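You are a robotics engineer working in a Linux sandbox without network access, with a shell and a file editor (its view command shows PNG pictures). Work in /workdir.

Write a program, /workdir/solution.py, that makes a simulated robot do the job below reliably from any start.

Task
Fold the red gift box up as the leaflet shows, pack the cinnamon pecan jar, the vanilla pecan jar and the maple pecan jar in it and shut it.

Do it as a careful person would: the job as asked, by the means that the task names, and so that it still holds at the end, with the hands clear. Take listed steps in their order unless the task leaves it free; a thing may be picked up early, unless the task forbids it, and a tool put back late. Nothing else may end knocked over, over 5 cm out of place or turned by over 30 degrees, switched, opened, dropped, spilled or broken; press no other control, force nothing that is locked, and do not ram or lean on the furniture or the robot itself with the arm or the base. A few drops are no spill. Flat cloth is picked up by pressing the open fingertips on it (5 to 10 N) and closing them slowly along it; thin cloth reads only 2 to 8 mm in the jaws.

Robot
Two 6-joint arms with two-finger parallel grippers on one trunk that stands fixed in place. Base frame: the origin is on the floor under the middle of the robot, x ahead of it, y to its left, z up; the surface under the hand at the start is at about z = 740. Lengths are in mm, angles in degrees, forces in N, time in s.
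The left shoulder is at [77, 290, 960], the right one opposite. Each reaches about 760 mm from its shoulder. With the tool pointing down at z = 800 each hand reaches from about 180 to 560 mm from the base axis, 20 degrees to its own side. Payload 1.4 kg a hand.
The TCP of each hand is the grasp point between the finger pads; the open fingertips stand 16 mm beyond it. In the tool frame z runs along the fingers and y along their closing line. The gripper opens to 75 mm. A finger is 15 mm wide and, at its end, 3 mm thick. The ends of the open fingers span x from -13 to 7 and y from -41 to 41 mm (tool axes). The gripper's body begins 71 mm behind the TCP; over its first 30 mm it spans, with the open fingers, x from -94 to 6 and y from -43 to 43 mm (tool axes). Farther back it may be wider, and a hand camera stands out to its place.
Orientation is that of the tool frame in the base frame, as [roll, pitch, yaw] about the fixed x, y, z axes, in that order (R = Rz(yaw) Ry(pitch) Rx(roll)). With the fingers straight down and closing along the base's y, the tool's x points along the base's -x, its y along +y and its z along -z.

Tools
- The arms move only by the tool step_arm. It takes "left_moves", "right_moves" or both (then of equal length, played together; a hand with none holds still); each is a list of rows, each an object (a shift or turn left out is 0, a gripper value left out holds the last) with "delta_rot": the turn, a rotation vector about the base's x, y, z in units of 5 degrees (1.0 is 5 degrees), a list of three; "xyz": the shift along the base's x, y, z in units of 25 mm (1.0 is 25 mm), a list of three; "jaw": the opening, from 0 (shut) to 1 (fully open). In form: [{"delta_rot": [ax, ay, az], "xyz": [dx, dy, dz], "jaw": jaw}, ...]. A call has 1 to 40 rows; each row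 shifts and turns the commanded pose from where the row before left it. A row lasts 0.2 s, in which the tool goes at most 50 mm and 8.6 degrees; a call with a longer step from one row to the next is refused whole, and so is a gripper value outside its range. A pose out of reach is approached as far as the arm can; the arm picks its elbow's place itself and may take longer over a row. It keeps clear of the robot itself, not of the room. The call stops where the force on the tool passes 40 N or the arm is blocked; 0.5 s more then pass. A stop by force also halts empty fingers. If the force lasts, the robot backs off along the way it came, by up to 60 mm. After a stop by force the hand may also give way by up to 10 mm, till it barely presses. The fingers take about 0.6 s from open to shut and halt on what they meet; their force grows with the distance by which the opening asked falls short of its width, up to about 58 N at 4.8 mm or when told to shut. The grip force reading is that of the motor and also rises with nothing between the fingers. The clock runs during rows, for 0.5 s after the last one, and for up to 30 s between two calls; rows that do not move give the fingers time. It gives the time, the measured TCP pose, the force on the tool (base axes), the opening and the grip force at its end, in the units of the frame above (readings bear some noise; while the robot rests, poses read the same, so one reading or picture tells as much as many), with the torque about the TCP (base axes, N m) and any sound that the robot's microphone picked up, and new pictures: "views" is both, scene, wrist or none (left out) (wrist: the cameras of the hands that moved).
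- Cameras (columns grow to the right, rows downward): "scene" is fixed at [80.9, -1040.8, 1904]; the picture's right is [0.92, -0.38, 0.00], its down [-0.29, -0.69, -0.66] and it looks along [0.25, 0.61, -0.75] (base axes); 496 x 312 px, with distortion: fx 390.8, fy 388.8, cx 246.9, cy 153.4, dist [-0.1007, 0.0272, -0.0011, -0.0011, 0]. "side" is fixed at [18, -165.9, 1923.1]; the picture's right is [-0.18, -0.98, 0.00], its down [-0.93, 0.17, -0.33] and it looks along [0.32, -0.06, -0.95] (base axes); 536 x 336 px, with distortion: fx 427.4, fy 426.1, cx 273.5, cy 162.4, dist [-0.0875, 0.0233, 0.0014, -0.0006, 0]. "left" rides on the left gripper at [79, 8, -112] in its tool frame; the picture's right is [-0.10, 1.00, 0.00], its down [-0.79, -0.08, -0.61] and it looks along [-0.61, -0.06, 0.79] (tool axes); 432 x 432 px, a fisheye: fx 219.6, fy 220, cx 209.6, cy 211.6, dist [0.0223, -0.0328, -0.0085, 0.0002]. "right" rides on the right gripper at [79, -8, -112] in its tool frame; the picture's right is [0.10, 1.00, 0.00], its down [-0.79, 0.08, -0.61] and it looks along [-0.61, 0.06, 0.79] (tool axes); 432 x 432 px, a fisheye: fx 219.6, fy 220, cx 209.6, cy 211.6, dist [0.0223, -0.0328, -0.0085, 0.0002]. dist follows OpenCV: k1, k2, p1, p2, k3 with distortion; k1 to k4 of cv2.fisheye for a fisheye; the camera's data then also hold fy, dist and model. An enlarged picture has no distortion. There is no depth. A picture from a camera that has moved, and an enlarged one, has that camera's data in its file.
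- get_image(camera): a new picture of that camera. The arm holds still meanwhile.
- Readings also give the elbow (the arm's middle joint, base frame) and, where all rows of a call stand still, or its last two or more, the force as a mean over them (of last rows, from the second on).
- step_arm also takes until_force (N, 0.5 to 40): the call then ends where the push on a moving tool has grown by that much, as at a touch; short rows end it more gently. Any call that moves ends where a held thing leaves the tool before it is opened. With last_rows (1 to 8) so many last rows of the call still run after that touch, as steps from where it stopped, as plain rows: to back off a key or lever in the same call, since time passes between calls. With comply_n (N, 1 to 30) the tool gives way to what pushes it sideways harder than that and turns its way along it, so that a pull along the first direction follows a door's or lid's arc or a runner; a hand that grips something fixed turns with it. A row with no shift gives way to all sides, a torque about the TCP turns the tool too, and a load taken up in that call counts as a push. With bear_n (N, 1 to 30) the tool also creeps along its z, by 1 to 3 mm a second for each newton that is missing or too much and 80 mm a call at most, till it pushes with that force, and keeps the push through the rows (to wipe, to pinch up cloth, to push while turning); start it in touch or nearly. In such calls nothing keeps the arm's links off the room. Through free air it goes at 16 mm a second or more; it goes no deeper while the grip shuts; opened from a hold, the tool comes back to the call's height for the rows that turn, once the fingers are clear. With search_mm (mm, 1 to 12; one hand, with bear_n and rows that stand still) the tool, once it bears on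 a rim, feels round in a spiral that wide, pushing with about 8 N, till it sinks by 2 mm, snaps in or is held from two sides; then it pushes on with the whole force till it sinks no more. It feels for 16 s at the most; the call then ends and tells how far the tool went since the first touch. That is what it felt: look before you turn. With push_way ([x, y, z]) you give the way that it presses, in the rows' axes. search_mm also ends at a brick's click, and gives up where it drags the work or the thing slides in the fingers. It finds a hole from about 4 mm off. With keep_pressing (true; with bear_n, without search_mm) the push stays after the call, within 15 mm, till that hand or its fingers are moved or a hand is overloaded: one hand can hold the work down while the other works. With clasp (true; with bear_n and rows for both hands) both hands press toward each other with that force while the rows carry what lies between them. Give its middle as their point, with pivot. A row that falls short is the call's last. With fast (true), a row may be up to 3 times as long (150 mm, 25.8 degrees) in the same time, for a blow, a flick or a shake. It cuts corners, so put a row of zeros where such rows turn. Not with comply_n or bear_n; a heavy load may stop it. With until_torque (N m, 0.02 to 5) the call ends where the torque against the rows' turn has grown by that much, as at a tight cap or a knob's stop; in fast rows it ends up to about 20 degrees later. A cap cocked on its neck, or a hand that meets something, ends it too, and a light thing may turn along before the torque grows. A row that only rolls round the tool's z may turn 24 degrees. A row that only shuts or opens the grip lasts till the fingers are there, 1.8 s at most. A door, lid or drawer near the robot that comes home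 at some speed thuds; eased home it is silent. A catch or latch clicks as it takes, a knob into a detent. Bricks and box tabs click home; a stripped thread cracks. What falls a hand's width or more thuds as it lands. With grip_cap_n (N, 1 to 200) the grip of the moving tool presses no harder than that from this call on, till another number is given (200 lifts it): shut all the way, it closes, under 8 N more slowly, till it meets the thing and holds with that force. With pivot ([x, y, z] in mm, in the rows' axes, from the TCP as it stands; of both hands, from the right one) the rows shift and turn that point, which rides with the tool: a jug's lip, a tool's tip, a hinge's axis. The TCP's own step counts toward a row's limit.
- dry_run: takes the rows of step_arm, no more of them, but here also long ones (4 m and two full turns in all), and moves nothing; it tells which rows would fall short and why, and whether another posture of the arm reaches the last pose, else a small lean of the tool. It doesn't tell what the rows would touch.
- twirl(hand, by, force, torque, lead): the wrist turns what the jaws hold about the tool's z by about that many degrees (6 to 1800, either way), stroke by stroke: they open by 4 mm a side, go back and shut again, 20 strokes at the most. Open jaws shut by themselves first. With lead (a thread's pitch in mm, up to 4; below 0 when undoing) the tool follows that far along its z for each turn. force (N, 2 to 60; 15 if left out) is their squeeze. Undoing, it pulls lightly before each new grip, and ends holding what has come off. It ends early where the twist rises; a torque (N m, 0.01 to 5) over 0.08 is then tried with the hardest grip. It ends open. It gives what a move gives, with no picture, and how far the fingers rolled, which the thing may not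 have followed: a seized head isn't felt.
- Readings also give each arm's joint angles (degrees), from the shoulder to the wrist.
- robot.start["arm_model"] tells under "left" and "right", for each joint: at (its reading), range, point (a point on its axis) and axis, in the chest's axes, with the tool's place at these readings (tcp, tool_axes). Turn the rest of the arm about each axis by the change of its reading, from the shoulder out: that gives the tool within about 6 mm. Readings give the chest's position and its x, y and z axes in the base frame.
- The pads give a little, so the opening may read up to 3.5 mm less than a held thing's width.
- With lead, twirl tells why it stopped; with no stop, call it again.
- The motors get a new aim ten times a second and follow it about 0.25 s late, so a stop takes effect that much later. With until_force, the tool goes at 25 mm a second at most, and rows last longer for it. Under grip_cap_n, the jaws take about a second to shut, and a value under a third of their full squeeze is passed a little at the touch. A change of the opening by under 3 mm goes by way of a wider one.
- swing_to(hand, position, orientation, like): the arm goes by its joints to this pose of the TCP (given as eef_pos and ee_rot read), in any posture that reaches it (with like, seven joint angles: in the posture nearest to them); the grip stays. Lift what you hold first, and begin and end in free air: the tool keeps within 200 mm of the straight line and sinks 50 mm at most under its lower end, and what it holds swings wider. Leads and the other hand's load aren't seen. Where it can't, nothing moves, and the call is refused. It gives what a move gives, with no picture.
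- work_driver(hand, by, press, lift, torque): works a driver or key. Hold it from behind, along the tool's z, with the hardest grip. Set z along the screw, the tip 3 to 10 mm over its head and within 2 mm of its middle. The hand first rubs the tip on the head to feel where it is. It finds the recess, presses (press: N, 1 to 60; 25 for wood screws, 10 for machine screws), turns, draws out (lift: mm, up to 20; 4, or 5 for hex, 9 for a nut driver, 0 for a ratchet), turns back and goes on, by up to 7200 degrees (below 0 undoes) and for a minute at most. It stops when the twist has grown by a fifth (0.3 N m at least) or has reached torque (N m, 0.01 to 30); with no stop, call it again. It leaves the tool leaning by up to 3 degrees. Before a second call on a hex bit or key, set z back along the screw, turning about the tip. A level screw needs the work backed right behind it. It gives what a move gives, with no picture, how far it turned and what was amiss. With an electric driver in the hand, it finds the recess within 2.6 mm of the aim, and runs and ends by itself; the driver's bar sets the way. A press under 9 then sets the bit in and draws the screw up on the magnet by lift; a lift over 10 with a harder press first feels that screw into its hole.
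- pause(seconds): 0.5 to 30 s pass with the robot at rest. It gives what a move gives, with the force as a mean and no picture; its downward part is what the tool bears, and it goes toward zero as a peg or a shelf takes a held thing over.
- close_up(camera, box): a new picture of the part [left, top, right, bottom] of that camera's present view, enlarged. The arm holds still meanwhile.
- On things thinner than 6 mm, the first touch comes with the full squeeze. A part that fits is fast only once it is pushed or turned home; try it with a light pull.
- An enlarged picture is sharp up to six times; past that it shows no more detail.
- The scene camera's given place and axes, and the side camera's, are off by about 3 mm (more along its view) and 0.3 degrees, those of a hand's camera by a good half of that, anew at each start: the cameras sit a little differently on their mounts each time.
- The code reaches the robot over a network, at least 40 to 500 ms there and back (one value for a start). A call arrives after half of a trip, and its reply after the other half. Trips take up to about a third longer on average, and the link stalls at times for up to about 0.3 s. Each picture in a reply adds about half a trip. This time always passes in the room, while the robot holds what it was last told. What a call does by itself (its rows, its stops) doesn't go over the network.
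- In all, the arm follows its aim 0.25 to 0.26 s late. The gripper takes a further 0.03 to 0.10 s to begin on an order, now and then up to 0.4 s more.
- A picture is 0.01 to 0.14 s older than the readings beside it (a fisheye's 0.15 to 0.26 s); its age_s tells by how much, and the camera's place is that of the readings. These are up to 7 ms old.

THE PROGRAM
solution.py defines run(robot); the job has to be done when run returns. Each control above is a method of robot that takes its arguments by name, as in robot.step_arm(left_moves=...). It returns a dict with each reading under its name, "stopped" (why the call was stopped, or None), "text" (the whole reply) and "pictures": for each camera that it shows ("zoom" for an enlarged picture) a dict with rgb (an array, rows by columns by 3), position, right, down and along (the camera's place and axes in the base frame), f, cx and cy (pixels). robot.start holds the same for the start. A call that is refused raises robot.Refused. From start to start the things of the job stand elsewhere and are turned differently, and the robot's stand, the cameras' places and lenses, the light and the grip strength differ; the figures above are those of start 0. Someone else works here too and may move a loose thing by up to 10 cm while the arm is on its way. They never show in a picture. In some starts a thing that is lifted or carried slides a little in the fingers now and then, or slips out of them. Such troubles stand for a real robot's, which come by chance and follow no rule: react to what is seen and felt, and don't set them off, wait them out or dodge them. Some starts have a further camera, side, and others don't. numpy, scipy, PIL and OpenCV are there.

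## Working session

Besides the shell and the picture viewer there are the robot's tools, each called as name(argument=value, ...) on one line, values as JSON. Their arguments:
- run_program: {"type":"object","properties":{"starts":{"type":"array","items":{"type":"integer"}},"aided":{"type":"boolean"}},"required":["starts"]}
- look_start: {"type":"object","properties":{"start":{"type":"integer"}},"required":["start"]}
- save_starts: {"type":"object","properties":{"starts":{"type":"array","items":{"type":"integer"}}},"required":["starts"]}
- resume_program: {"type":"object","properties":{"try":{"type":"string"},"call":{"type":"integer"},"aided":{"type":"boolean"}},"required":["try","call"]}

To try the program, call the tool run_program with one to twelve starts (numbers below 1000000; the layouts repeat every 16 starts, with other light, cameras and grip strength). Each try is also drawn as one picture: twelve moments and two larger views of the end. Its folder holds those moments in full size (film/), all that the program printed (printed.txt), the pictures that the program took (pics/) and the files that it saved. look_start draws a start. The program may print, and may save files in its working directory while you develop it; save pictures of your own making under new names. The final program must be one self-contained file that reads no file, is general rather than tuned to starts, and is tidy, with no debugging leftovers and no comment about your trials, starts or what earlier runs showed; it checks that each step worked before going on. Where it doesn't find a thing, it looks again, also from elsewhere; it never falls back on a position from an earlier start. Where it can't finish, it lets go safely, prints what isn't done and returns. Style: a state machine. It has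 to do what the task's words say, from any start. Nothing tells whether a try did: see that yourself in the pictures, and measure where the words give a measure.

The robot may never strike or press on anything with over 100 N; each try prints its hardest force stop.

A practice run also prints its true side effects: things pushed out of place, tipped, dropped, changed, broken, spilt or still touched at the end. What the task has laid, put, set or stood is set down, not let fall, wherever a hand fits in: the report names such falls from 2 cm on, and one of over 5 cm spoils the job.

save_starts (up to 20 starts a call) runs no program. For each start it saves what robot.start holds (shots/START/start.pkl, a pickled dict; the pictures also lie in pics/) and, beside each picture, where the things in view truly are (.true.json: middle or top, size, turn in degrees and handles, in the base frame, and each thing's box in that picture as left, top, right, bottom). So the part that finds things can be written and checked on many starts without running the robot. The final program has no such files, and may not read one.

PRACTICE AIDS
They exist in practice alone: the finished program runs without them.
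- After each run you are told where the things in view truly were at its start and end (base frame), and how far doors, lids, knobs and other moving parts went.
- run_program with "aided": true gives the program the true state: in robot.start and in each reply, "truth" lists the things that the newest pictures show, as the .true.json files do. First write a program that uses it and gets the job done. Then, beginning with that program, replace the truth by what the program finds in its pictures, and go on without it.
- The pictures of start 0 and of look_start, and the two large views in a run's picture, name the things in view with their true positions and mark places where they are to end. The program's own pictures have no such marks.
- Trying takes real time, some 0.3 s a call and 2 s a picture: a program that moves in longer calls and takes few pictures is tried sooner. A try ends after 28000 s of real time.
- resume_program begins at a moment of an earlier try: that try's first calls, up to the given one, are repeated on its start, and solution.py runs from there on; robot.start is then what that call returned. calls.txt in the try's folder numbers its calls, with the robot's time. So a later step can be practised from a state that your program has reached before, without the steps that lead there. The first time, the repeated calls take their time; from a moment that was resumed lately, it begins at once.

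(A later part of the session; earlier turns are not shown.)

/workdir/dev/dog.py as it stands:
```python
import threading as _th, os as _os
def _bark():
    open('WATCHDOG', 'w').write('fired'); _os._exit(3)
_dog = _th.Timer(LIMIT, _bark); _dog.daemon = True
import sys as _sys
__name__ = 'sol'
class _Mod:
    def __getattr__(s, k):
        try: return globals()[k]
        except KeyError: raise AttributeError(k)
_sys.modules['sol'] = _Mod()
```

```bash
cd /workdir && wc -l src/*.py && cat build.sh && cat src/f_fold.py
```

```text
  114 src/a_geometry.py
  158 src/b_box.py
  206 src/c_vision.py
  128 src/d_table.py
  315 src/e_rig.py
  350 src/f_fold.py
  140 src/g_jars.py
  140 src/h_lid.py
  352 src/i_job.py
 1903 total
#!/bin/bash
# build.sh final | build.sh SECONDS [UNTIL state] [SAVED run/sNNN] [max troubles]
cd /workdir
if [ "$1" = final ]; then cat src/*.py | grep -v '#dev$' > solution.py
else (sed "s/LIMIT/$1/" dev/dog.py; cat src/*.py; echo "UNTIL, SAVED, TROUBLES = '$2', '$3', ${4:-3}"; cat dev/hooks.py) > solution.py; fi
python3 -m py_compile solution.py; date
# ---------------------------------------------------------------- folding

MIDDLE = Place(425, 0, 0)
BLANK_EDGE = EDGE_POINT[::3]


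def ear_place(work):
    """The place, nearer than the work place, at which the hands reach the back ears."""
    return Place(np.interp(abs(work.y), (20, 65), (360, 335)), work.y, 0)


def choose_work_place(table):
    """Where to lay the blank: near the middle, on the table, and with room for the hands at its sides."""
    def cost(place):
        stands = (place, ear_place(place))
        blank = min(table.clearance(stand.world(BLANK_EDGE)[:, :2]).min() for stand in stands)
        hands = table.clearance(stands[1].world([(x, y, 0) for x in (0, 50) for y in (238, -238)])[:, :2]).min()
        return place.y ** 2 + 20 * place.x + 100 * max(18 - blank, 0) ** 2 + 6 * max(70 - hands, 0) ** 2

    nearest = np.clip(table.front + 143, 400, 440)
    return min((Place(x, y, 0) for x in np.arange(nearest, 441, 10) for y in range(-130, 131, 5)), key=cost)


def plan_slide(table, box, target):
    """Poses that take the flat blank to the target past the things on the table."""
    span = target.pose - box.pose

    def route(shares, detour):
        via = box.pose + span * shares + vec(0, detour, 0)
        return np.r_[np.linspace(box.pose, via, 9), np.linspace(via, target.pose, 9)[1:]]

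    def cost(poses):
        edges = np.array([Place(*pose).world(BLANK_EDGE)[:, :2] for pose in poses])
        length = np.linalg.norm(np.diff(edges, axis=0), axis=-1).mean(1).sum()
        near_robot = np.maximum(150 - edges[..., 0].min(1), 0).mean()
        return length + 2 * near_robot + np.sqrt((np.maximum(16 - table.clearance(edges), 0) ** 4).sum())

    return min((route(shares, detour) for shares in itertools.product((0.5, 0, 1), repeat=3)
                for detour in (0, -40, 40)), key=cost)


def slide_blank(rig, poses):
    """Draws the blank along the poses with two fingertips, as far as it turns by 45 degrees."""
    poses = [pose for pose in poses if abs(pose[2] - poses[0][2]) <= 45]
    half_turn = (poses[-1][2] - poses[0][2]) / 2
    spread, out = (124, 0) if max(rig.box['outerL'], rig.box['outerR']) < 10 else (64, 8)
    paths = {}
    for hand in rig.hands:
        grip = vec(10, 0, 3) + rz(-rig.box.yaw - half_turn) @ vec(0, spread * hand.side, 0)
        spots = np.array([Place(*pose).world(grip) for pose in poses])
        leans = np.interp(np.linalg.norm(spots[:, :2] - hand.foot, axis=1), (475, 550), (0, 18))
        paths[hand] = [goal(Place(*spot[:2], 0), hand, 3 * UP, out + lean, 4 + lean)._replace(push=7 * way - 10 * UP)
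                       for spot, lean, way in zip(spots, leans, unit(np.diff(spots, axis=0, prepend=spots[:1])))]
    rig.approach({hand: path[0]._replace(position=path[0].position + 15 * UP, push=ZERO)
                  for hand, path in paths.items()}, 110)
    rig.land(rig.hands, 15, 10)
    rig.go({hand: [target._replace(position=target.position + hand.goal.position - path[0].position) for target in path]
            for hand, path in paths.items()}, step=15)
    tell(rig, 'slid')  #dev
    rig.shift(rig.hands, push=-10 * UP)
    rig.shift(rig.hands, 25 * UP, push=ZERO, step=10)
    rig.box = rig.box.moved(poses[-1])


def check_grip(hands, what):
    tell(hands, 'grip ' + what)  #dev
    if min(hand.opening for hand in hands) < 0.8:
        raise Trouble(f'the fingers missed the {what}')


class Hinge:
    """A crease that lies on the table and the panel on it, as one hand works on them."""

    def __init__(self, rig, hand, name, point, outward, length, width, aside=0):
        self.box, self.hand, self.name, self.length, self.width, self.aside = rig.box, hand, name, length, width, aside
        self.point, self.outward = vec(*point, HALF_CARD), vec(*outward, 0)
        self.angle = self.box[name]
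        self.bite = min((length * cos_sin(self.angle)[1] - 7.5) / cos_sin(55)[1], 18)

    def along(self, angle):
        cos, sin = cos_sin(angle)
        return cos * self.outward + sin * UP

    def goal(self, offset, angle, jaw=0, across=0, push=ZERO):
        """The fingertips at an offset from the crease, the fingers in line with a panel at that angle.

        across picks a point between the fingertips, toward the inner one.
        """
        point = self.point + offset
        if self.outward[0]:
            return goal(self.box, self.hand, point, self.aside, 90 - angle, -90, jaw, (0, across, 16), push)
        way = self.outward[1]
        return goal(self.box, self.hand, point, way * (90 - angle), self.aside, 0, jaw, (0, -way * across, 16), push)

    def held(self, angle, jaw=0, withdrawn=0):
        return self.goal((self.length - self.bite + withdrawn) * self.along(angle), angle, jaw)


def front_hinge(rig, aside):
    return Hinge(rig, rig.left if rig.box.y > 10 else rig.right, 'front', (-56.5, 40), (-1, 0), 65.2, 200, aside)


def ear_hinge(rig, hand, aside, crossed=False):
    """The back ear on that hand's side; crossed, the other hand works on it."""
    worker, way = (rig.other(hand), -1) if crossed else (hand, 1)
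    return Hinge(rig, worker, 'back_ear' + hand.tag, (82, 100 * way), (0, way), 52, 60, aside)


def side_hinge(rig, hand):
    return Hinge(rig, hand, 'inner' + hand.tag, (0, 174), (0, 1), 64.2, 107)


def pry(rig, hinges, height):
    """Rocks flat panels up a little: one fingertip stands behind the crease, the other presses on the edge."""
    hands, length = [hinge.hand for hinge in hinges], hinges[0].length
    wide, tight = min(length + 11, 75), 0.93 * length
    rig.approach({hinge.hand: hinge.goal(hinge.outward * length / 2 + 10 * UP, 87.5, wide) for hinge in hinges}, height)
    above = {hand: hand.goal.position[2] for hand in hands}
    rig.land(hands, 10, 20)
    level = {hand: hand.goal.position[2] - above[hand] + 11.5 for hand in hands}
    note('level', list(level.values()))  #dev

    def play(steps, lift=0, **options):
        rig.go({hinge.hand: [hinge.goal((level[hinge.hand] + lift) * UP - 4.5 * hinge.outward, angle, jaw,
                                        max(jaw, length + 3) / 2, -press * UP)
                             for angle, jaw, press in steps] for hinge in hinges}, **options)

    for low, top, press in ((87.5, 118, 20), (89, 120, 14), (89, 120, 12)):
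        play([(low, wide, 0.7 * press)] * 2 + [(low, tight, press)] * 5, grip_cap_n=12)
        play([(angle, tight, press) for angle in (89, 91, 93, 96, top)], turn=4)
        tell(hands, 'rocked')  #dev
        play([(top, wide, 8)] * 2)
    play([(100, wide, 0)], lift=30, grip_cap_n=200)
    rig.glance(hands, {hinge.name: 14 for hinge in hinges})


def clamp(rig, hinges):
    """Takes slightly raised panels by their edges and brings them up to 55 degrees."""
    ready, shut, lift = {}, {}, {}
    for hinge in hinges:
        def bitten(angle):
            return hinge.length * hinge.along(angle) - hinge.bite * hinge.along(55)

        tip = bitten(hinge.angle) - HALF_CARD * UP
        ready[hinge.hand] = hinge.goal(tip + hinge.outward * (5 + hinge.bite * cos_sin(55)[0]), 55, 30, -15)
        shut[hinge.hand] = [hinge.goal(tip, 55, jaw, -max(jaw, 20) / 2) for jaw in (30, 20, 20, 0)]
        lift[hinge.hand] = [hinge.goal(bitten(angle), 55, 0, -across)
                            for angle, across in np.linspace((hinge.angle, 6), (55, 0), 6)]
    rig.approach(ready, 65)
    rig.go(shut, step=6, grip_cap_n=200)
    rig.go(lift)
    check_grip(list(ready), 'panel')


def bend_up(rig, hinge, top=106):
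    """Bends a clamped panel to that angle, follows it back and lets go."""
    rest = rest_angle(top) + 4
    rig.go({hinge.hand: [hinge.held(angle) for angle in arc(55, top)]})
    tell([hinge.hand], 'bent')  #dev
    rig.go({hinge.hand: [hinge.held(angle) for angle in arc(top, rest)]
            + [hinge.held(rest, 30)] * 3 + [hinge.held(rest, 30, hinge.bite + 15)]})
    rig.watch({hinge.name: rest - 5})


def push_over(rig, hinges, top, last_force=0):
    """Presses standing panels over with the tips of the shut fingers, and lets them come back."""
    def touch(hinge, angle, load, gap=0):
        radius, normal = hinge.length - 11, hinge.along(angle + 90)
        force = crease_moment(hinge.width, angle) / radius + np.interp(angle, (125, 150), (0, last_force))
        offset = radius * hinge.along(angle) - 4.5 * normal - 3 * UP + gap * hinge.outward
        return hinge.goal(offset, 70, push=load * force * normal)

    rig.approach({hinge.hand: touch(hinge, hinge.angle, 0, 17) for hinge in hinges}, 85)
    rig.go({hinge.hand: [touch(hinge, angle, min(load, 1))
                         for angle, load in np.linspace((hinge.angle, 0), (top, 1.9), 26)] for hinge in hinges})
    tell(rig, 'over')  #dev
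    rig.go({hinge.hand: [touch(hinge, angle, load, 10 * (1 - load) ** 3)
                         for angle, load in np.linspace((top, 0.8), (rest_angle(top), 0), 8)] for hinge in hinges})
    rig.shift([hinge.hand for hinge in hinges], 35 * UP)


def twist_front_ears(rig, place):
    """Takes both front ears, carries the blank by them to the place and bends them far in, one by one."""
    box = rig.box

    def grip(hand, angle, jaw=0, at=place, tilt=0, lift=0):
        cos, sin = cos_sin(angle)
        point = vec(-56.5, 100, HALF_CARD + lift) + ry(box['front'] - 90) @ vec(36 * sin, 36 * cos, 38)
        return goal(at, hand, point, -tilt * cos, 90 - box['front'] + tilt * sin, min(90 - angle, 60), jaw)

    start = {hand: box['front_ear' + hand.tag] for hand in rig.hands}
    rig.approach({hand: grip(hand, start[hand], 60, box, lift=45) for hand in rig.hands}, 85)
    rig.shift(rig.hands, -45 * UP, step=20)
    rig.go({hand: [grip(hand, angle, jaw, box)
                   for angle, jaw in np.linspace((start[hand], 50), (max(start[hand], 30), 0), 6)]
            for hand in rig.hands}, grip_cap_n=200)
    check_grip(rig.hands, 'front ears')
    rig.go({hand: [grip(hand, angle, 0, box) for angle in arc(max(start[hand], 30), 72)]
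            + [grip(hand, 72)] for hand in rig.hands})
    rig.box = box.moved(place.pose).folded({'front_ear' + hand.tag: max(start[hand], 35) for hand in rig.hands})
    rig.shift(rig.hands, jaw=8)
    rig.go({hand: [grip(hand, 72, jaw, tilt=17) for jaw in (8, 8, 0)] for hand in rig.hands})
    check_grip(rig.hands, 'front ears')
    for hand in rig.hands:
        rig.box = rig.box.folded({'front_ear' + hand.tag: 62})
        rig.go({hand: [grip(hand, angle, tilt=17) for angle in arc(72, 163)]})
        rig.go({hand: [grip(hand, angle, tilt=17) for angle in arc(163, 85)]})
    rig.shift(rig.hands, jaw=40)


def side_point(outer, curl, reach, proud=0):
    """The point of a side's inner wall at that reach from its crease, standing proud of its outer face."""
    def ray(angle):
        return vec(0, *cos_sin(angle))

    return (vec(0, 103.2, HALF_CARD) + 65 * ray(outer) + 6.9 * ray(outer + curl / 2)
            + reach * ray(outer + curl) + proud * ray(outer + curl - 90))


def bend_sides(rig, hinges):
    """Stands the clamped sides upright, follows them back and lets go."""
    def held(hinge, outer, curl, jaw=0, withdrawn=0):
        point = side_point(outer, curl, hinge.length - hinge.bite + withdrawn)
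        return goal(hinge.box, hinge.hand, point, 90 - outer - curl, jaw=jaw)

    rig.go({hinge.hand: [held(hinge, outer, max(55 - outer, 4)) for outer in range(0, 90, 8)] for hinge in hinges})
    tell(rig, 'sides up')  #dev
    rig.go({hinge.hand: [held(hinge, outer, 8) for outer in range(80, 45, -8)]
            + [held(hinge, 48, 8, 30)] * 3 + [held(hinge, 48, 8, 30, 35)] for hinge in hinges})


def carry(rig, hands, place):
    """Takes the box, which the hands hold, to the place."""
    box = rig.box
    rig.go({hand: [hand.goal._replace(position=place.world(box.local(hand.goal.position)),
                                      axes=place.axes @ box.axes.T @ hand.goal.axes)] for hand in hands}, 15, 4)
    rig.box = box.moved(place.pose)


def raise_back_wall(rig, place):
    """Stands the back wall up by its ears; ends at the place with the right hand holding the right ears."""
    left, right = rig.hands

    def ear(hand, wall, lean, jaw=0, withdrawn=0):
        point = vec(56.5, 100, 0) + ry(-wall) @ vec(40, 0, 28) + withdrawn * ry(-lean) @ UP
        return goal(rig.box, hand, point, back=lean, jaw=jaw)

    start = rig.box['back']
    rig.approach({right: ear(right, start, start + 15, 30, 40), left: ear(left, 55, 18, 30, 50)}, 125)
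    rig.go({right: [ear(right, start, start, 30)]})
    rig.shift([right], jaw=0, grip_cap_n=200)
    check_grip([right], 'right back ear')
    rig.go({right: [ear(right, angle, angle) for angle in arc(start, 57)]})
    rig.go({left: [ear(left, 55, 18, 30)]})
    rig.shift([left], jaw=0, grip_cap_n=200)
    check_grip([left], 'left back ear')
    carry(rig, rig.hands, place)
    rig.go({right: [ear(right, 57, 57, 30)] * 3
            + [ear(right, 57, 45, 30, 70), goal(rig.box, right, (-20, 110, 140), 0, 30)]})
    rig.go({left: [ear(left, angle, angle - 37) for angle in arc(55, 89)]})

    rig.go({right: [goal(rig.box, right, (-10, 110, 120), 0, 20, jaw=75)]})
    rig.box = rig.box.folded({'back': 89, **both(back_ear=90)})
    rig.glance(rig.hands, {})
    rig.travel({right: goal(rig.box, right, (1, 100, 22), 0, 30, jaw=24)}, 85)
    rig.settle([right])
    rig.shift([right], jaw=0, grip_cap_n=10)
    rig.shift([right], -8 * UP, push=-12 * UP, step=2)
    rig.shift([right], push=-4 * UP, grip_cap_n=200)
    check_grip([right], 'right ears')
    rig.shift([left], jaw=25)
    rig.shift([left], vec(-50, 0, 70))


def roll_side(rig, hand):
    """Stands a side up, rolls its inner wall over the ears and presses it home; tells whether the tabs clicked."""
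    box, clicks = rig.box, rig.clicks
    outer, curl = box['outer' + hand.tag], box['top' + hand.tag] + box['inner' + hand.tag]

    def touch(outer, curl, gap=0):
        lean = min(np.clip(105 - outer - curl, 30, 50), np.interp(curl, (82, 162), (50, 0)))
        reach = np.interp(curl, (100, 140, 180), (45, 52, 44))
        point = side_point(outer, curl, reach, 1.5 + 3 * (outer + curl < 150)) + vec(20, gap, 0)
        if curl > 85:
            jaw = np.clip((104.2 - point[1]) / cos_sin(lean)[0], 9.5, 75)
        else:
            jaw = np.interp(outer + curl, (70, 140), (0, 60))
        return goal(box, hand, point, lean, 43, 0, jaw, (0, -jaw / 2, 16), -1.5 * (90 < curl < 150) * UP)

    def press(force):
        return goal(box, hand, (-36, 100, 72), 0, 46, 0, 9.5, PALM_EDGE, -0.7 * force * UP)

    def press_home():
        for force in range(8, 33, 8):
            rig.go({hand: [press(force)]}, step=2)
            probe(hand, 'press %d clicks %d' % (force, rig.clicks - clicks))  #dev
            if rig.clicks >= clicks + 2 or hand.force[2] > 28:
                break
        rig.go({hand: [press(0)]})

    rig.travel({hand: touch(outer, curl, gap=32)}, 135)
    rig.settle([hand])
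    curls = np.interp(range(7), (0, 3, 6), (curl, min(curl + 15, max(curl, 70)), max(curl, 70)))
    rig.go({hand: [touch(*angles) for angles in zip(np.linspace(outer, 90, 7), curls)] + [touch(90, max(curl, 90))]})
    probe(hand, 'stood')  #dev
    for start in (max(curl, 90), 140, 140, 140, 140):
        rig.go({hand: [touch(90, angle) for angle in arc(start, 180, step=7)]})
        probe(hand, 'rolled')  #dev
        if hand.opening < 14:
            with contextlib.suppress(Trouble):
                press_home()
        if rig.clicks >= clicks + 2:
            return True
    rig.go({hand: [touch(90, angle) for angle in arc(180, 90)] + [touch(50, 85, gap=32)]})
    return False


def with_locked_side(box, hand):
    folds = {'outer': 90, 'top': 85, 'inner': 94, 'front_ear': 89.5, 'back_ear': 89.5}
    return box.folded({name + hand.tag: angle for name, angle in folds.items()})


def stays_locked(rig, hand):
    """Whether a side that the hand has let go stands locked; if not, notes how far it has sprung back."""
    rig.go({hand: [goal(rig.box, hand, (-30, 175, 180), 10, 20, -40, 75)]})
    views, locked = [rig.view(hand)], with_locked_side(rig.box, hand)
    sprung = [rig.box.folded({'outer' + hand.tag: outer, 'top' + hand.tag: 25, 'inner' + hand.tag: inner})
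              for outer in range(25, 66, 5) for inner in range(20, 91, 10)]
    rig.box = max([locked, *sprung], key=lambda box: overlap(views, box))
    note('stays', overlap(views, locked), max(overlap(views, box) for box in sprung)); shot('stays', views[0], rig.box)  #dev
    return rig.box is locked


def wall_grip(box, hand, jaw, withdrawn=0):
    """The fingers astride a side wall near its front end."""
    return goal(box, hand, (-22 - withdrawn / 3, 100, 54 + withdrawn), 0, 47, 0, jaw)


def take_walls(rig, hands):
    rig.go({hand: [goal(rig.box, hand, (-80, 190, 160), 10, 20, -40, 36)] for hand in hands})
    rig.approach({hand: wall_grip(rig.box, hand, 36, 30) for hand in hands}, 100)
    rig.go({hand: [wall_grip(rig.box, hand, 36), wall_grip(rig.box, hand, 6)] for hand in hands}, grip_cap_n=200)


def leave_walls(rig, hands):
    rig.shift(hands, jaw=26, push=ZERO)
    rig.shift(hands, vec(-30, 0, 80))
    rig.go({hand: [goal(rig.box, hand, (-70, 170, 170), 10, 20, -40, 36)] for hand in hands})
```

```bash
cd /workdir && cat src/i_job.py
```

```text
# ---------------------------------------------------------------- the state machine

class Job:
    """Each state checks what the last look showed, does one thing, looks, and names the next state."""
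    # state: (what is not done if it fails, how often it may run, the creases that it moves)
    STATES = {
        'find_blank': ('finding the box', 3, ()),
        'map_table': ('finding the jars', 3, ()),
        'clear_jars': ('putting the jars out of the way', 12, ()),
        'place_blank': ('bringing the blank to the work place', 9, ()),
        'front_wall': ('raising the front wall', 16, ('front', *both(front_ear=0))),
        'front_ears': ('folding the front ears in', 6, ('front', *both(front_ear=0))),
        'back_ears': ('folding the back ears in', 22, (*both(back_ear=0),)),
        'side_walls': ('raising the side walls', 14, (*both(outer=0, inner=0),)),
        'lock_left': ('locking the left wall', 6, ('back', *both(outer=0, inner=0))),
        'lock_right': ('locking the right wall', 4, ('outerR', 'innerR')),
        'pack_jars': ('packing the jars', 16, ()),
        'fold_wings': ('folding the lid wings in', 8, ('lid', *both(wing=0))),
        'shut_lid': ('shutting the lid', 9, ('lid', 'flap')),
    }

    def __init__(self, robot):
        self.rig = Rig(robot)
        self.table = self.work = None
        self.jars, self.packed, self.locked = {}, {}, []
        self.visits = Counter()

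    def find_blank(self):
        """Finds the blank, and learns the hands' errors by looking at it from several postures."""
        rig = self.rig
        rig.go({hand: [goal(Place(0, 0, 0), hand, (340, 110 + 40 * self.visits['find_blank'], 190), jaw=75)]
                for hand in rig.hands})
        scene, views = rig.scene_view(), [rig.view(hand) for hand in rig.hands]
        box = search_box([scene] + views, Box(0, 0, 0))
        fit = fit_outline([align_view(view, box) for view in views] + [scene], box, spreads(box, 20),
                          [(15, 5), (15, 5), (3, 0.3)], (16, 12, 8, 5, 3, 3))
        if min(fit.hits[:2]) < 80:
            raise Trouble('the blank is not to be seen')
        for hand, *sighting in zip(rig.hands, views, fit.views, fit.covariances):
            hand.learn(*sighting)
        seen(rig, rig.hands, views, box, fit, [1, 1], 20, ())  #dev
        rig.box = fit.box
        middle = Place(0, rig.box.world((60, 0, 0))[1] / 2, 0)
        for point, *attitude in (((330, 100, 80), 30, 0, -50), ((400, 130, 80), 10, 30, 20),
                                 ((280, 150, 80), -15, -15, -20), ((330, 140, 80), 0, 0, -80)):
            rig.go({hand: [goal(middle, hand, point, *attitude)] for hand in rig.hands})
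            views = [rig.view(hand) for hand in rig.hands]
            if rig.measure(rig.hands, views, rig.box, 0, view_spread=(10, 3)) is None:
                raise Trouble('the blank is not where it was')
        return 'map_table'

    def survey(self):
        """Views of the whole table from above; the stands change from one survey to the next."""
        rig, views = self.rig, []
        self.visits['survey'] += 1
        shift = (0, 35, -35)[self.visits['survey'] % 3 - 1]
        for point, *attitude in (((370, 230 + shift, 215), 0, 18, 0), ((330, 400 + shift, 200), 0, 0, -20),
                                 ((430, 340 - shift, 200), 10, 15, -50)):
            rig.go({hand: [goal(Place(0, 0, 0), hand, point, *attitude, jaw=75)] for hand in rig.hands})
            views += [rig.view(hand) for hand in rig.hands]
        self.jars = {jar: spot for jar, spot in find_jars(views).items() if jar not in self.packed}
        surveyed(self, views)  #dev
        self.note_packed(self.jars)
        return views

    def map_table(self):
        views = self.rig.watch() + self.survey()
        if len(self.jars) < len(JARS):
            return 'map_table'
        views.append(self.rig.scene_view())
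        self.table = TableMap(views, self.rig.box, self.jars)
        self.work = choose_work_place(self.table)
        mapped(self, views)  #dev
        return 'clear_jars'

    def jar_setting(self, jar):
        """The hand on a jar's side, the jar's spot and those of the other jars on the table."""
        spot = self.jars[jar]
        others = [other for name, other in self.jars.items() if name != jar]
        return self.rig.left if spot[1] > 0 else self.rig.right, spot, others

    def packing_grasp(self, jar):
        hand, spot, others = self.jar_setting(jar)
        return plan_grasp(self.rig, hand, spot, PACK_LEAN, self.table, others)

    def put_aside(self, jars, poses):
        """Moves the first of these jars that can be moved out of the way of the box at those poses."""
        for jar in jars:
            hand, spot, others = self.jar_setting(jar)
            plan = plan_parking(self.rig, hand, spot, self.table, others, poses)
            if plan:
                break
        else:
            raise Trouble('there is no room to put a jar aside')
        take, put = plan
        note('park', jar, take.place.pose, put.place.pose, take.lean)  #dev
        park_jar(self.rig, take_jar(self.rig, jar, take, self.jars), put, self.table, others)
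        self.jars[jar] = put.place.pose[:2]
        step_aside(self.rig, hand)

    def clear_jars(self):
        if len(self.jars) < len(JARS):
            self.survey()
            return 'clear_jars'
        poses = plan_slide(self.table, self.rig.box, self.work)
        awkward = [jar for jar in JARS if in_the_way([self.jars[jar]], poses)[0] or not self.packing_grasp(jar)]
        if awkward:
            self.put_aside(awkward, poses)
            return 'clear_jars'
        self.rig.watch()
        return 'place_blank'

    def slide_to(self, place, tolerance=(22, 25, 8)):
        """Slides the blank toward the place unless it lies there, and tells whether it did."""
        rig = self.rig
        if (np.abs(rig.box.pose - place.pose) < tolerance).all():
            return False
        slide_blank(rig, plan_slide(self.table, rig.box, place))
        rig.watch()
        return True

    def place_blank(self):
        return 'place_blank' if self.slide_to(self.work, (12, 15, 6)) else 'front_wall'

    def make_room(self, hand):
        """Takes the other hand out of this one's way."""
        other = self.rig.other(hand)
        self.rig.travel({other: goal(self.rig.box, other, (0, 275, 110), 10)}, 110)

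    def front_wall(self):
        rig, hinge = self.rig, front_hinge(self.rig, np.interp(self.rig.box.x, (410, 450), (3, 10)))
        if hinge.angle > min(85, 91 - 2 * self.visits['push_over']):
            return 'front_ears'
        if self.slide_to(self.work):
            pass
        elif hinge.angle < 12:
            self.make_room(hinge.hand)
            pry(rig, [hinge], 40)
        elif hinge.angle < 38:
            self.make_room(hinge.hand)
            clamp(rig, [hinge])
            bend_up(rig, hinge)
        else:
            holder = rig.other(hinge.hand)
            rig.approach({holder: goal(rig.box, holder, (38, 62, 13), 20, 10)}, 90)
            rig.land([holder], 10, 27)
            self.visits['push_over'] += 1
            push_over(rig, [front_hinge(rig, 20)], 158, 18)
            rig.watch({'front': 84, **both(front_ear=-25)})
        return 'front_wall'

    def front_ears(self):
        if self.rig.box.least('front_ear') > 72:
            return 'back_ears'
        if not self.slide_to(self.work, (45, 35, 8)):
            twist_front_ears(self.rig, ear_place(self.work))
            self.rig.watch({'front': self.rig.box['front'], **both(front_ear=85)})
        return 'front_ears'

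    def back_ears(self):
        rig = self.rig
        if rig.box.least('back_ear') > 80:
            return 'side_walls'
        hinges = [ear_hinge(rig, hand, 22) for hand in rig.hands]
        hinge = next((hinge for hinge in hinges if hinge.angle < 40), None)
        if self.slide_to(ear_place(self.work)):
            pass
        elif not hinge:
            push_over(rig, hinges, 172)
            rig.watch(both(back_ear=95))
        elif hinge.angle < 12:
            hinge = ear_hinge(rig, hinge.hand, 12, crossed=hinge.hand.side * rig.box.y < -65)
            self.make_room(hinge.hand)
            pry(rig, [hinge], 90)
        else:
            self.make_room(hinge.hand)
            clamp(rig, [hinge])
            bend_up(rig, hinge)
        return 'back_ears'

    def side_walls(self):
        rig = self.rig
        hinges = [side_hinge(rig, hand) for hand in rig.hands if rig.box['outer' + hand.tag] < 20]
        flat = [hinge for hinge in hinges if hinge.angle < 12]
        if self.slide_to(ear_place(self.work), (30, 30, 8)):
            pass
        elif flat:
            pry(rig, flat, 90)
        elif hinges:
            clamp(rig, hinges)
            bend_sides(rig, hinges)
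            rig.watch(both(outer=38, inner=22))
        else:
            return 'lock_left'
        return 'side_walls'

    def lock(self, hand):
        """Locks that hand's side while the other hand holds the box."""
        rig = self.rig
        if not any(roll_side(rig, hand) or stays_locked(rig, hand) for _ in range(3)):
            raise Trouble('the tabs did not go home')
        self.locked.append(hand)
        rig.box = with_locked_side(rig.box, hand).folded({'front': 87, 'back': 83})
        leave_walls(rig, rig.hands)
        rig.watch({name: rig.box[name] for name in ('back', 'front')})

    def lock_left(self):
        if self.rig.left in self.locked:
            return 'lock_right'
        if not self.slide_to(ear_place(self.work), (30, 30, 8)):
            raise_back_wall(self.rig, MIDDLE)
            self.rig.glance([self.rig.left], {})
            self.lock(self.rig.left)
        return 'lock_left'

    def lock_right(self):
        if self.rig.right in self.locked:
            return 'pack_jars'
        take_walls(self.rig, [self.rig.left])
        carry(self.rig, [self.rig.left], MIDDLE)
        self.rig.glance(self.rig.hands, {})
        self.lock(self.rig.right)
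        return 'lock_right'

    def carry_to(self, place):
        """Takes the standing box to the place unless it stands there, and tells whether it did."""
        rig = self.rig
        if (np.abs(rig.box.pose - place.pose) < (17, 27, 7)).all():
            return False
        take_walls(rig, rig.hands)
        carry(rig, rig.hands, place)
        leave_walls(rig, rig.hands)
        rig.watch()
        return True

    def note_packed(self, spots):
        """Counts as packed those of the jars at these spots that stand in the box."""
        for jar, spot in list(spots.items()):
            x, y, _ = self.rig.box.local((*spot, TABLE))
            if self.locked and abs(x) < 45 and abs(y) < 85:
                self.packed[jar] = y
                self.jars.pop(jar, None)
        note('packed', self.packed)  #dev

    def look_inside(self):
        views, box = self.rig.watch(), self.rig.box
        lids = [lid for view in views
                for lid in find_lids(view, box.pose[:2] - 130, box.pose[:2] + 130, JAR_HEIGHT + 3, 1.5)]
        self.note_packed({lid.jar: lid.spot for lid in sorted(lids, key=lambda lid: lid.score)})
        return views

    def pack_jars(self):
        rig = self.rig
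        jar = next((jar for jar in JARS if jar not in self.packed), None)
        if not jar:
            return 'fold_wings'
        if jar not in self.jars:
            self.survey()
            self.look_inside()
        elif not self.carry_to(MIDDLE):
            hand, grasp = self.jar_setting(jar)[0], self.packing_grasp(jar)
            step_aside(rig, rig.other(hand))
            if not grasp:
                self.put_aside([jar], [rig.box.pose])
                return 'pack_jars'
            slot = max(SLOTS[::hand.side], key=lambda slot: min([35] + [abs(slot - y) for y in self.packed.values()]))
            rig.go({hand: [gate(rig.box, hand, 75)]})
            pack_jar(rig, take_jar(rig, jar, grasp, self.jars), slot)
            if covers_card(self.look_inside(), rig.box.world((0, slot, JAR_HEIGHT + 3))):
                self.packed.setdefault(jar, slot)
        return 'pack_jars'

    def fold_wings(self):
        rig = self.rig
        if rig.box.least('wing') > 85:
            return 'shut_lid'
        creased = rig.box.least('wing') > 38
        if self.carry_to(LID_PLACE if creased else MIDDLE):
            pass
        elif creased:
            squeeze_wings(rig)
            rig.watch({'lid': 2, **both(wing=93)})
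        else:
            crease_wings(rig, LID_PLACE)
            rig.watch({'lid': 2, **both(wing=47)})
        return 'fold_wings'

    def shut_lid(self):
        rig, box = self.rig, self.rig.box
        slope = 180 - box['back'] - box['lid']
        tucked = slope < 25 and panel_point('flap', (290, 0, 0), **box.angles)[0] > -70
        if tucked and slope < 7:
            return 'done'
        if tucked:
            step_aside(rig, rig.right)
            press_lid(rig, rig.left, box['lid'] - 25)
            rig.watch({'lid': 96, 'flap': 82})
        elif box['lid'] > 50:
            raise Trouble('the tuck flap is not in the box')
        elif self.carry_to(LID_PLACE):
            pass
        elif box['flap'] < 42:
            crease_flap(rig)
            rig.watch({'lid': 2, 'flap': 55})
        else:
            step_aside(rig, rig.right)
            self.visits['tuck'] += 1
            tuck(rig, rig.left, 95 + 4 * self.visits['tuck'])
            rig.watch({'lid': 96, 'flap': 82})
        return 'shut_lid'

    def let_go(self):
        """Sets down a jar that a hand still holds, opens the fingers and draws the hands back."""
        rig = self.rig
        for hand in rig.hands:
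            with contextlib.suppress(Trouble):
                if hand.goal.jaw == 0 and hand.opening > 36:
                    rig.shift([hand], (TABLE + GRASP_HEIGHT - hand.goal.position[2]) * UP, step=8, until_force=12)
            with contextlib.suppress(Trouble):
                rig.shift([hand], jaw=min(hand.opening + 16, 75), push=ZERO, grip_cap_n=200)
                rig.shift([hand], 15 * UP - 35 * hand.goal.axes[:, 2], step=15)

    def recover(self, state):
        """After a trouble: lets go and looks at the box afresh."""
        self.let_go()
        if self.rig.box and state != 'find_blank':
            fixed = [name + hand.tag for name in ('outer', 'inner') for hand in self.locked]
            self.rig.watch({name: self.rig.box[name] for name in self.STATES[state][2] if name not in fixed})

    def run(self, state='find_blank'):
        """Runs the states; gives the one that could not be finished, or 'done'."""
        troubled = False
        while state != 'done' and self.visits[state] < self.STATES[state][1]:
            enter(self, state, troubled)  #dev
            self.visits[state] += 1
            try:
                if troubled:
                    self.recover(state)
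                state, troubled = getattr(self, state)(), False
            except (Trouble, self.rig.robot.Refused) as trouble:
                print(f'{self.STATES[state][0]}: {trouble}')
                troubled = True
        if troubled:
            self.let_go()
        return state


def run(robot):
    state = Job(robot).run()
    if state != 'done':
        steps = [step for step, _, _ in Job.STATES.values()]
        print('Not done:', ', '.join(steps[list(Job.STATES).index(state):]))
```

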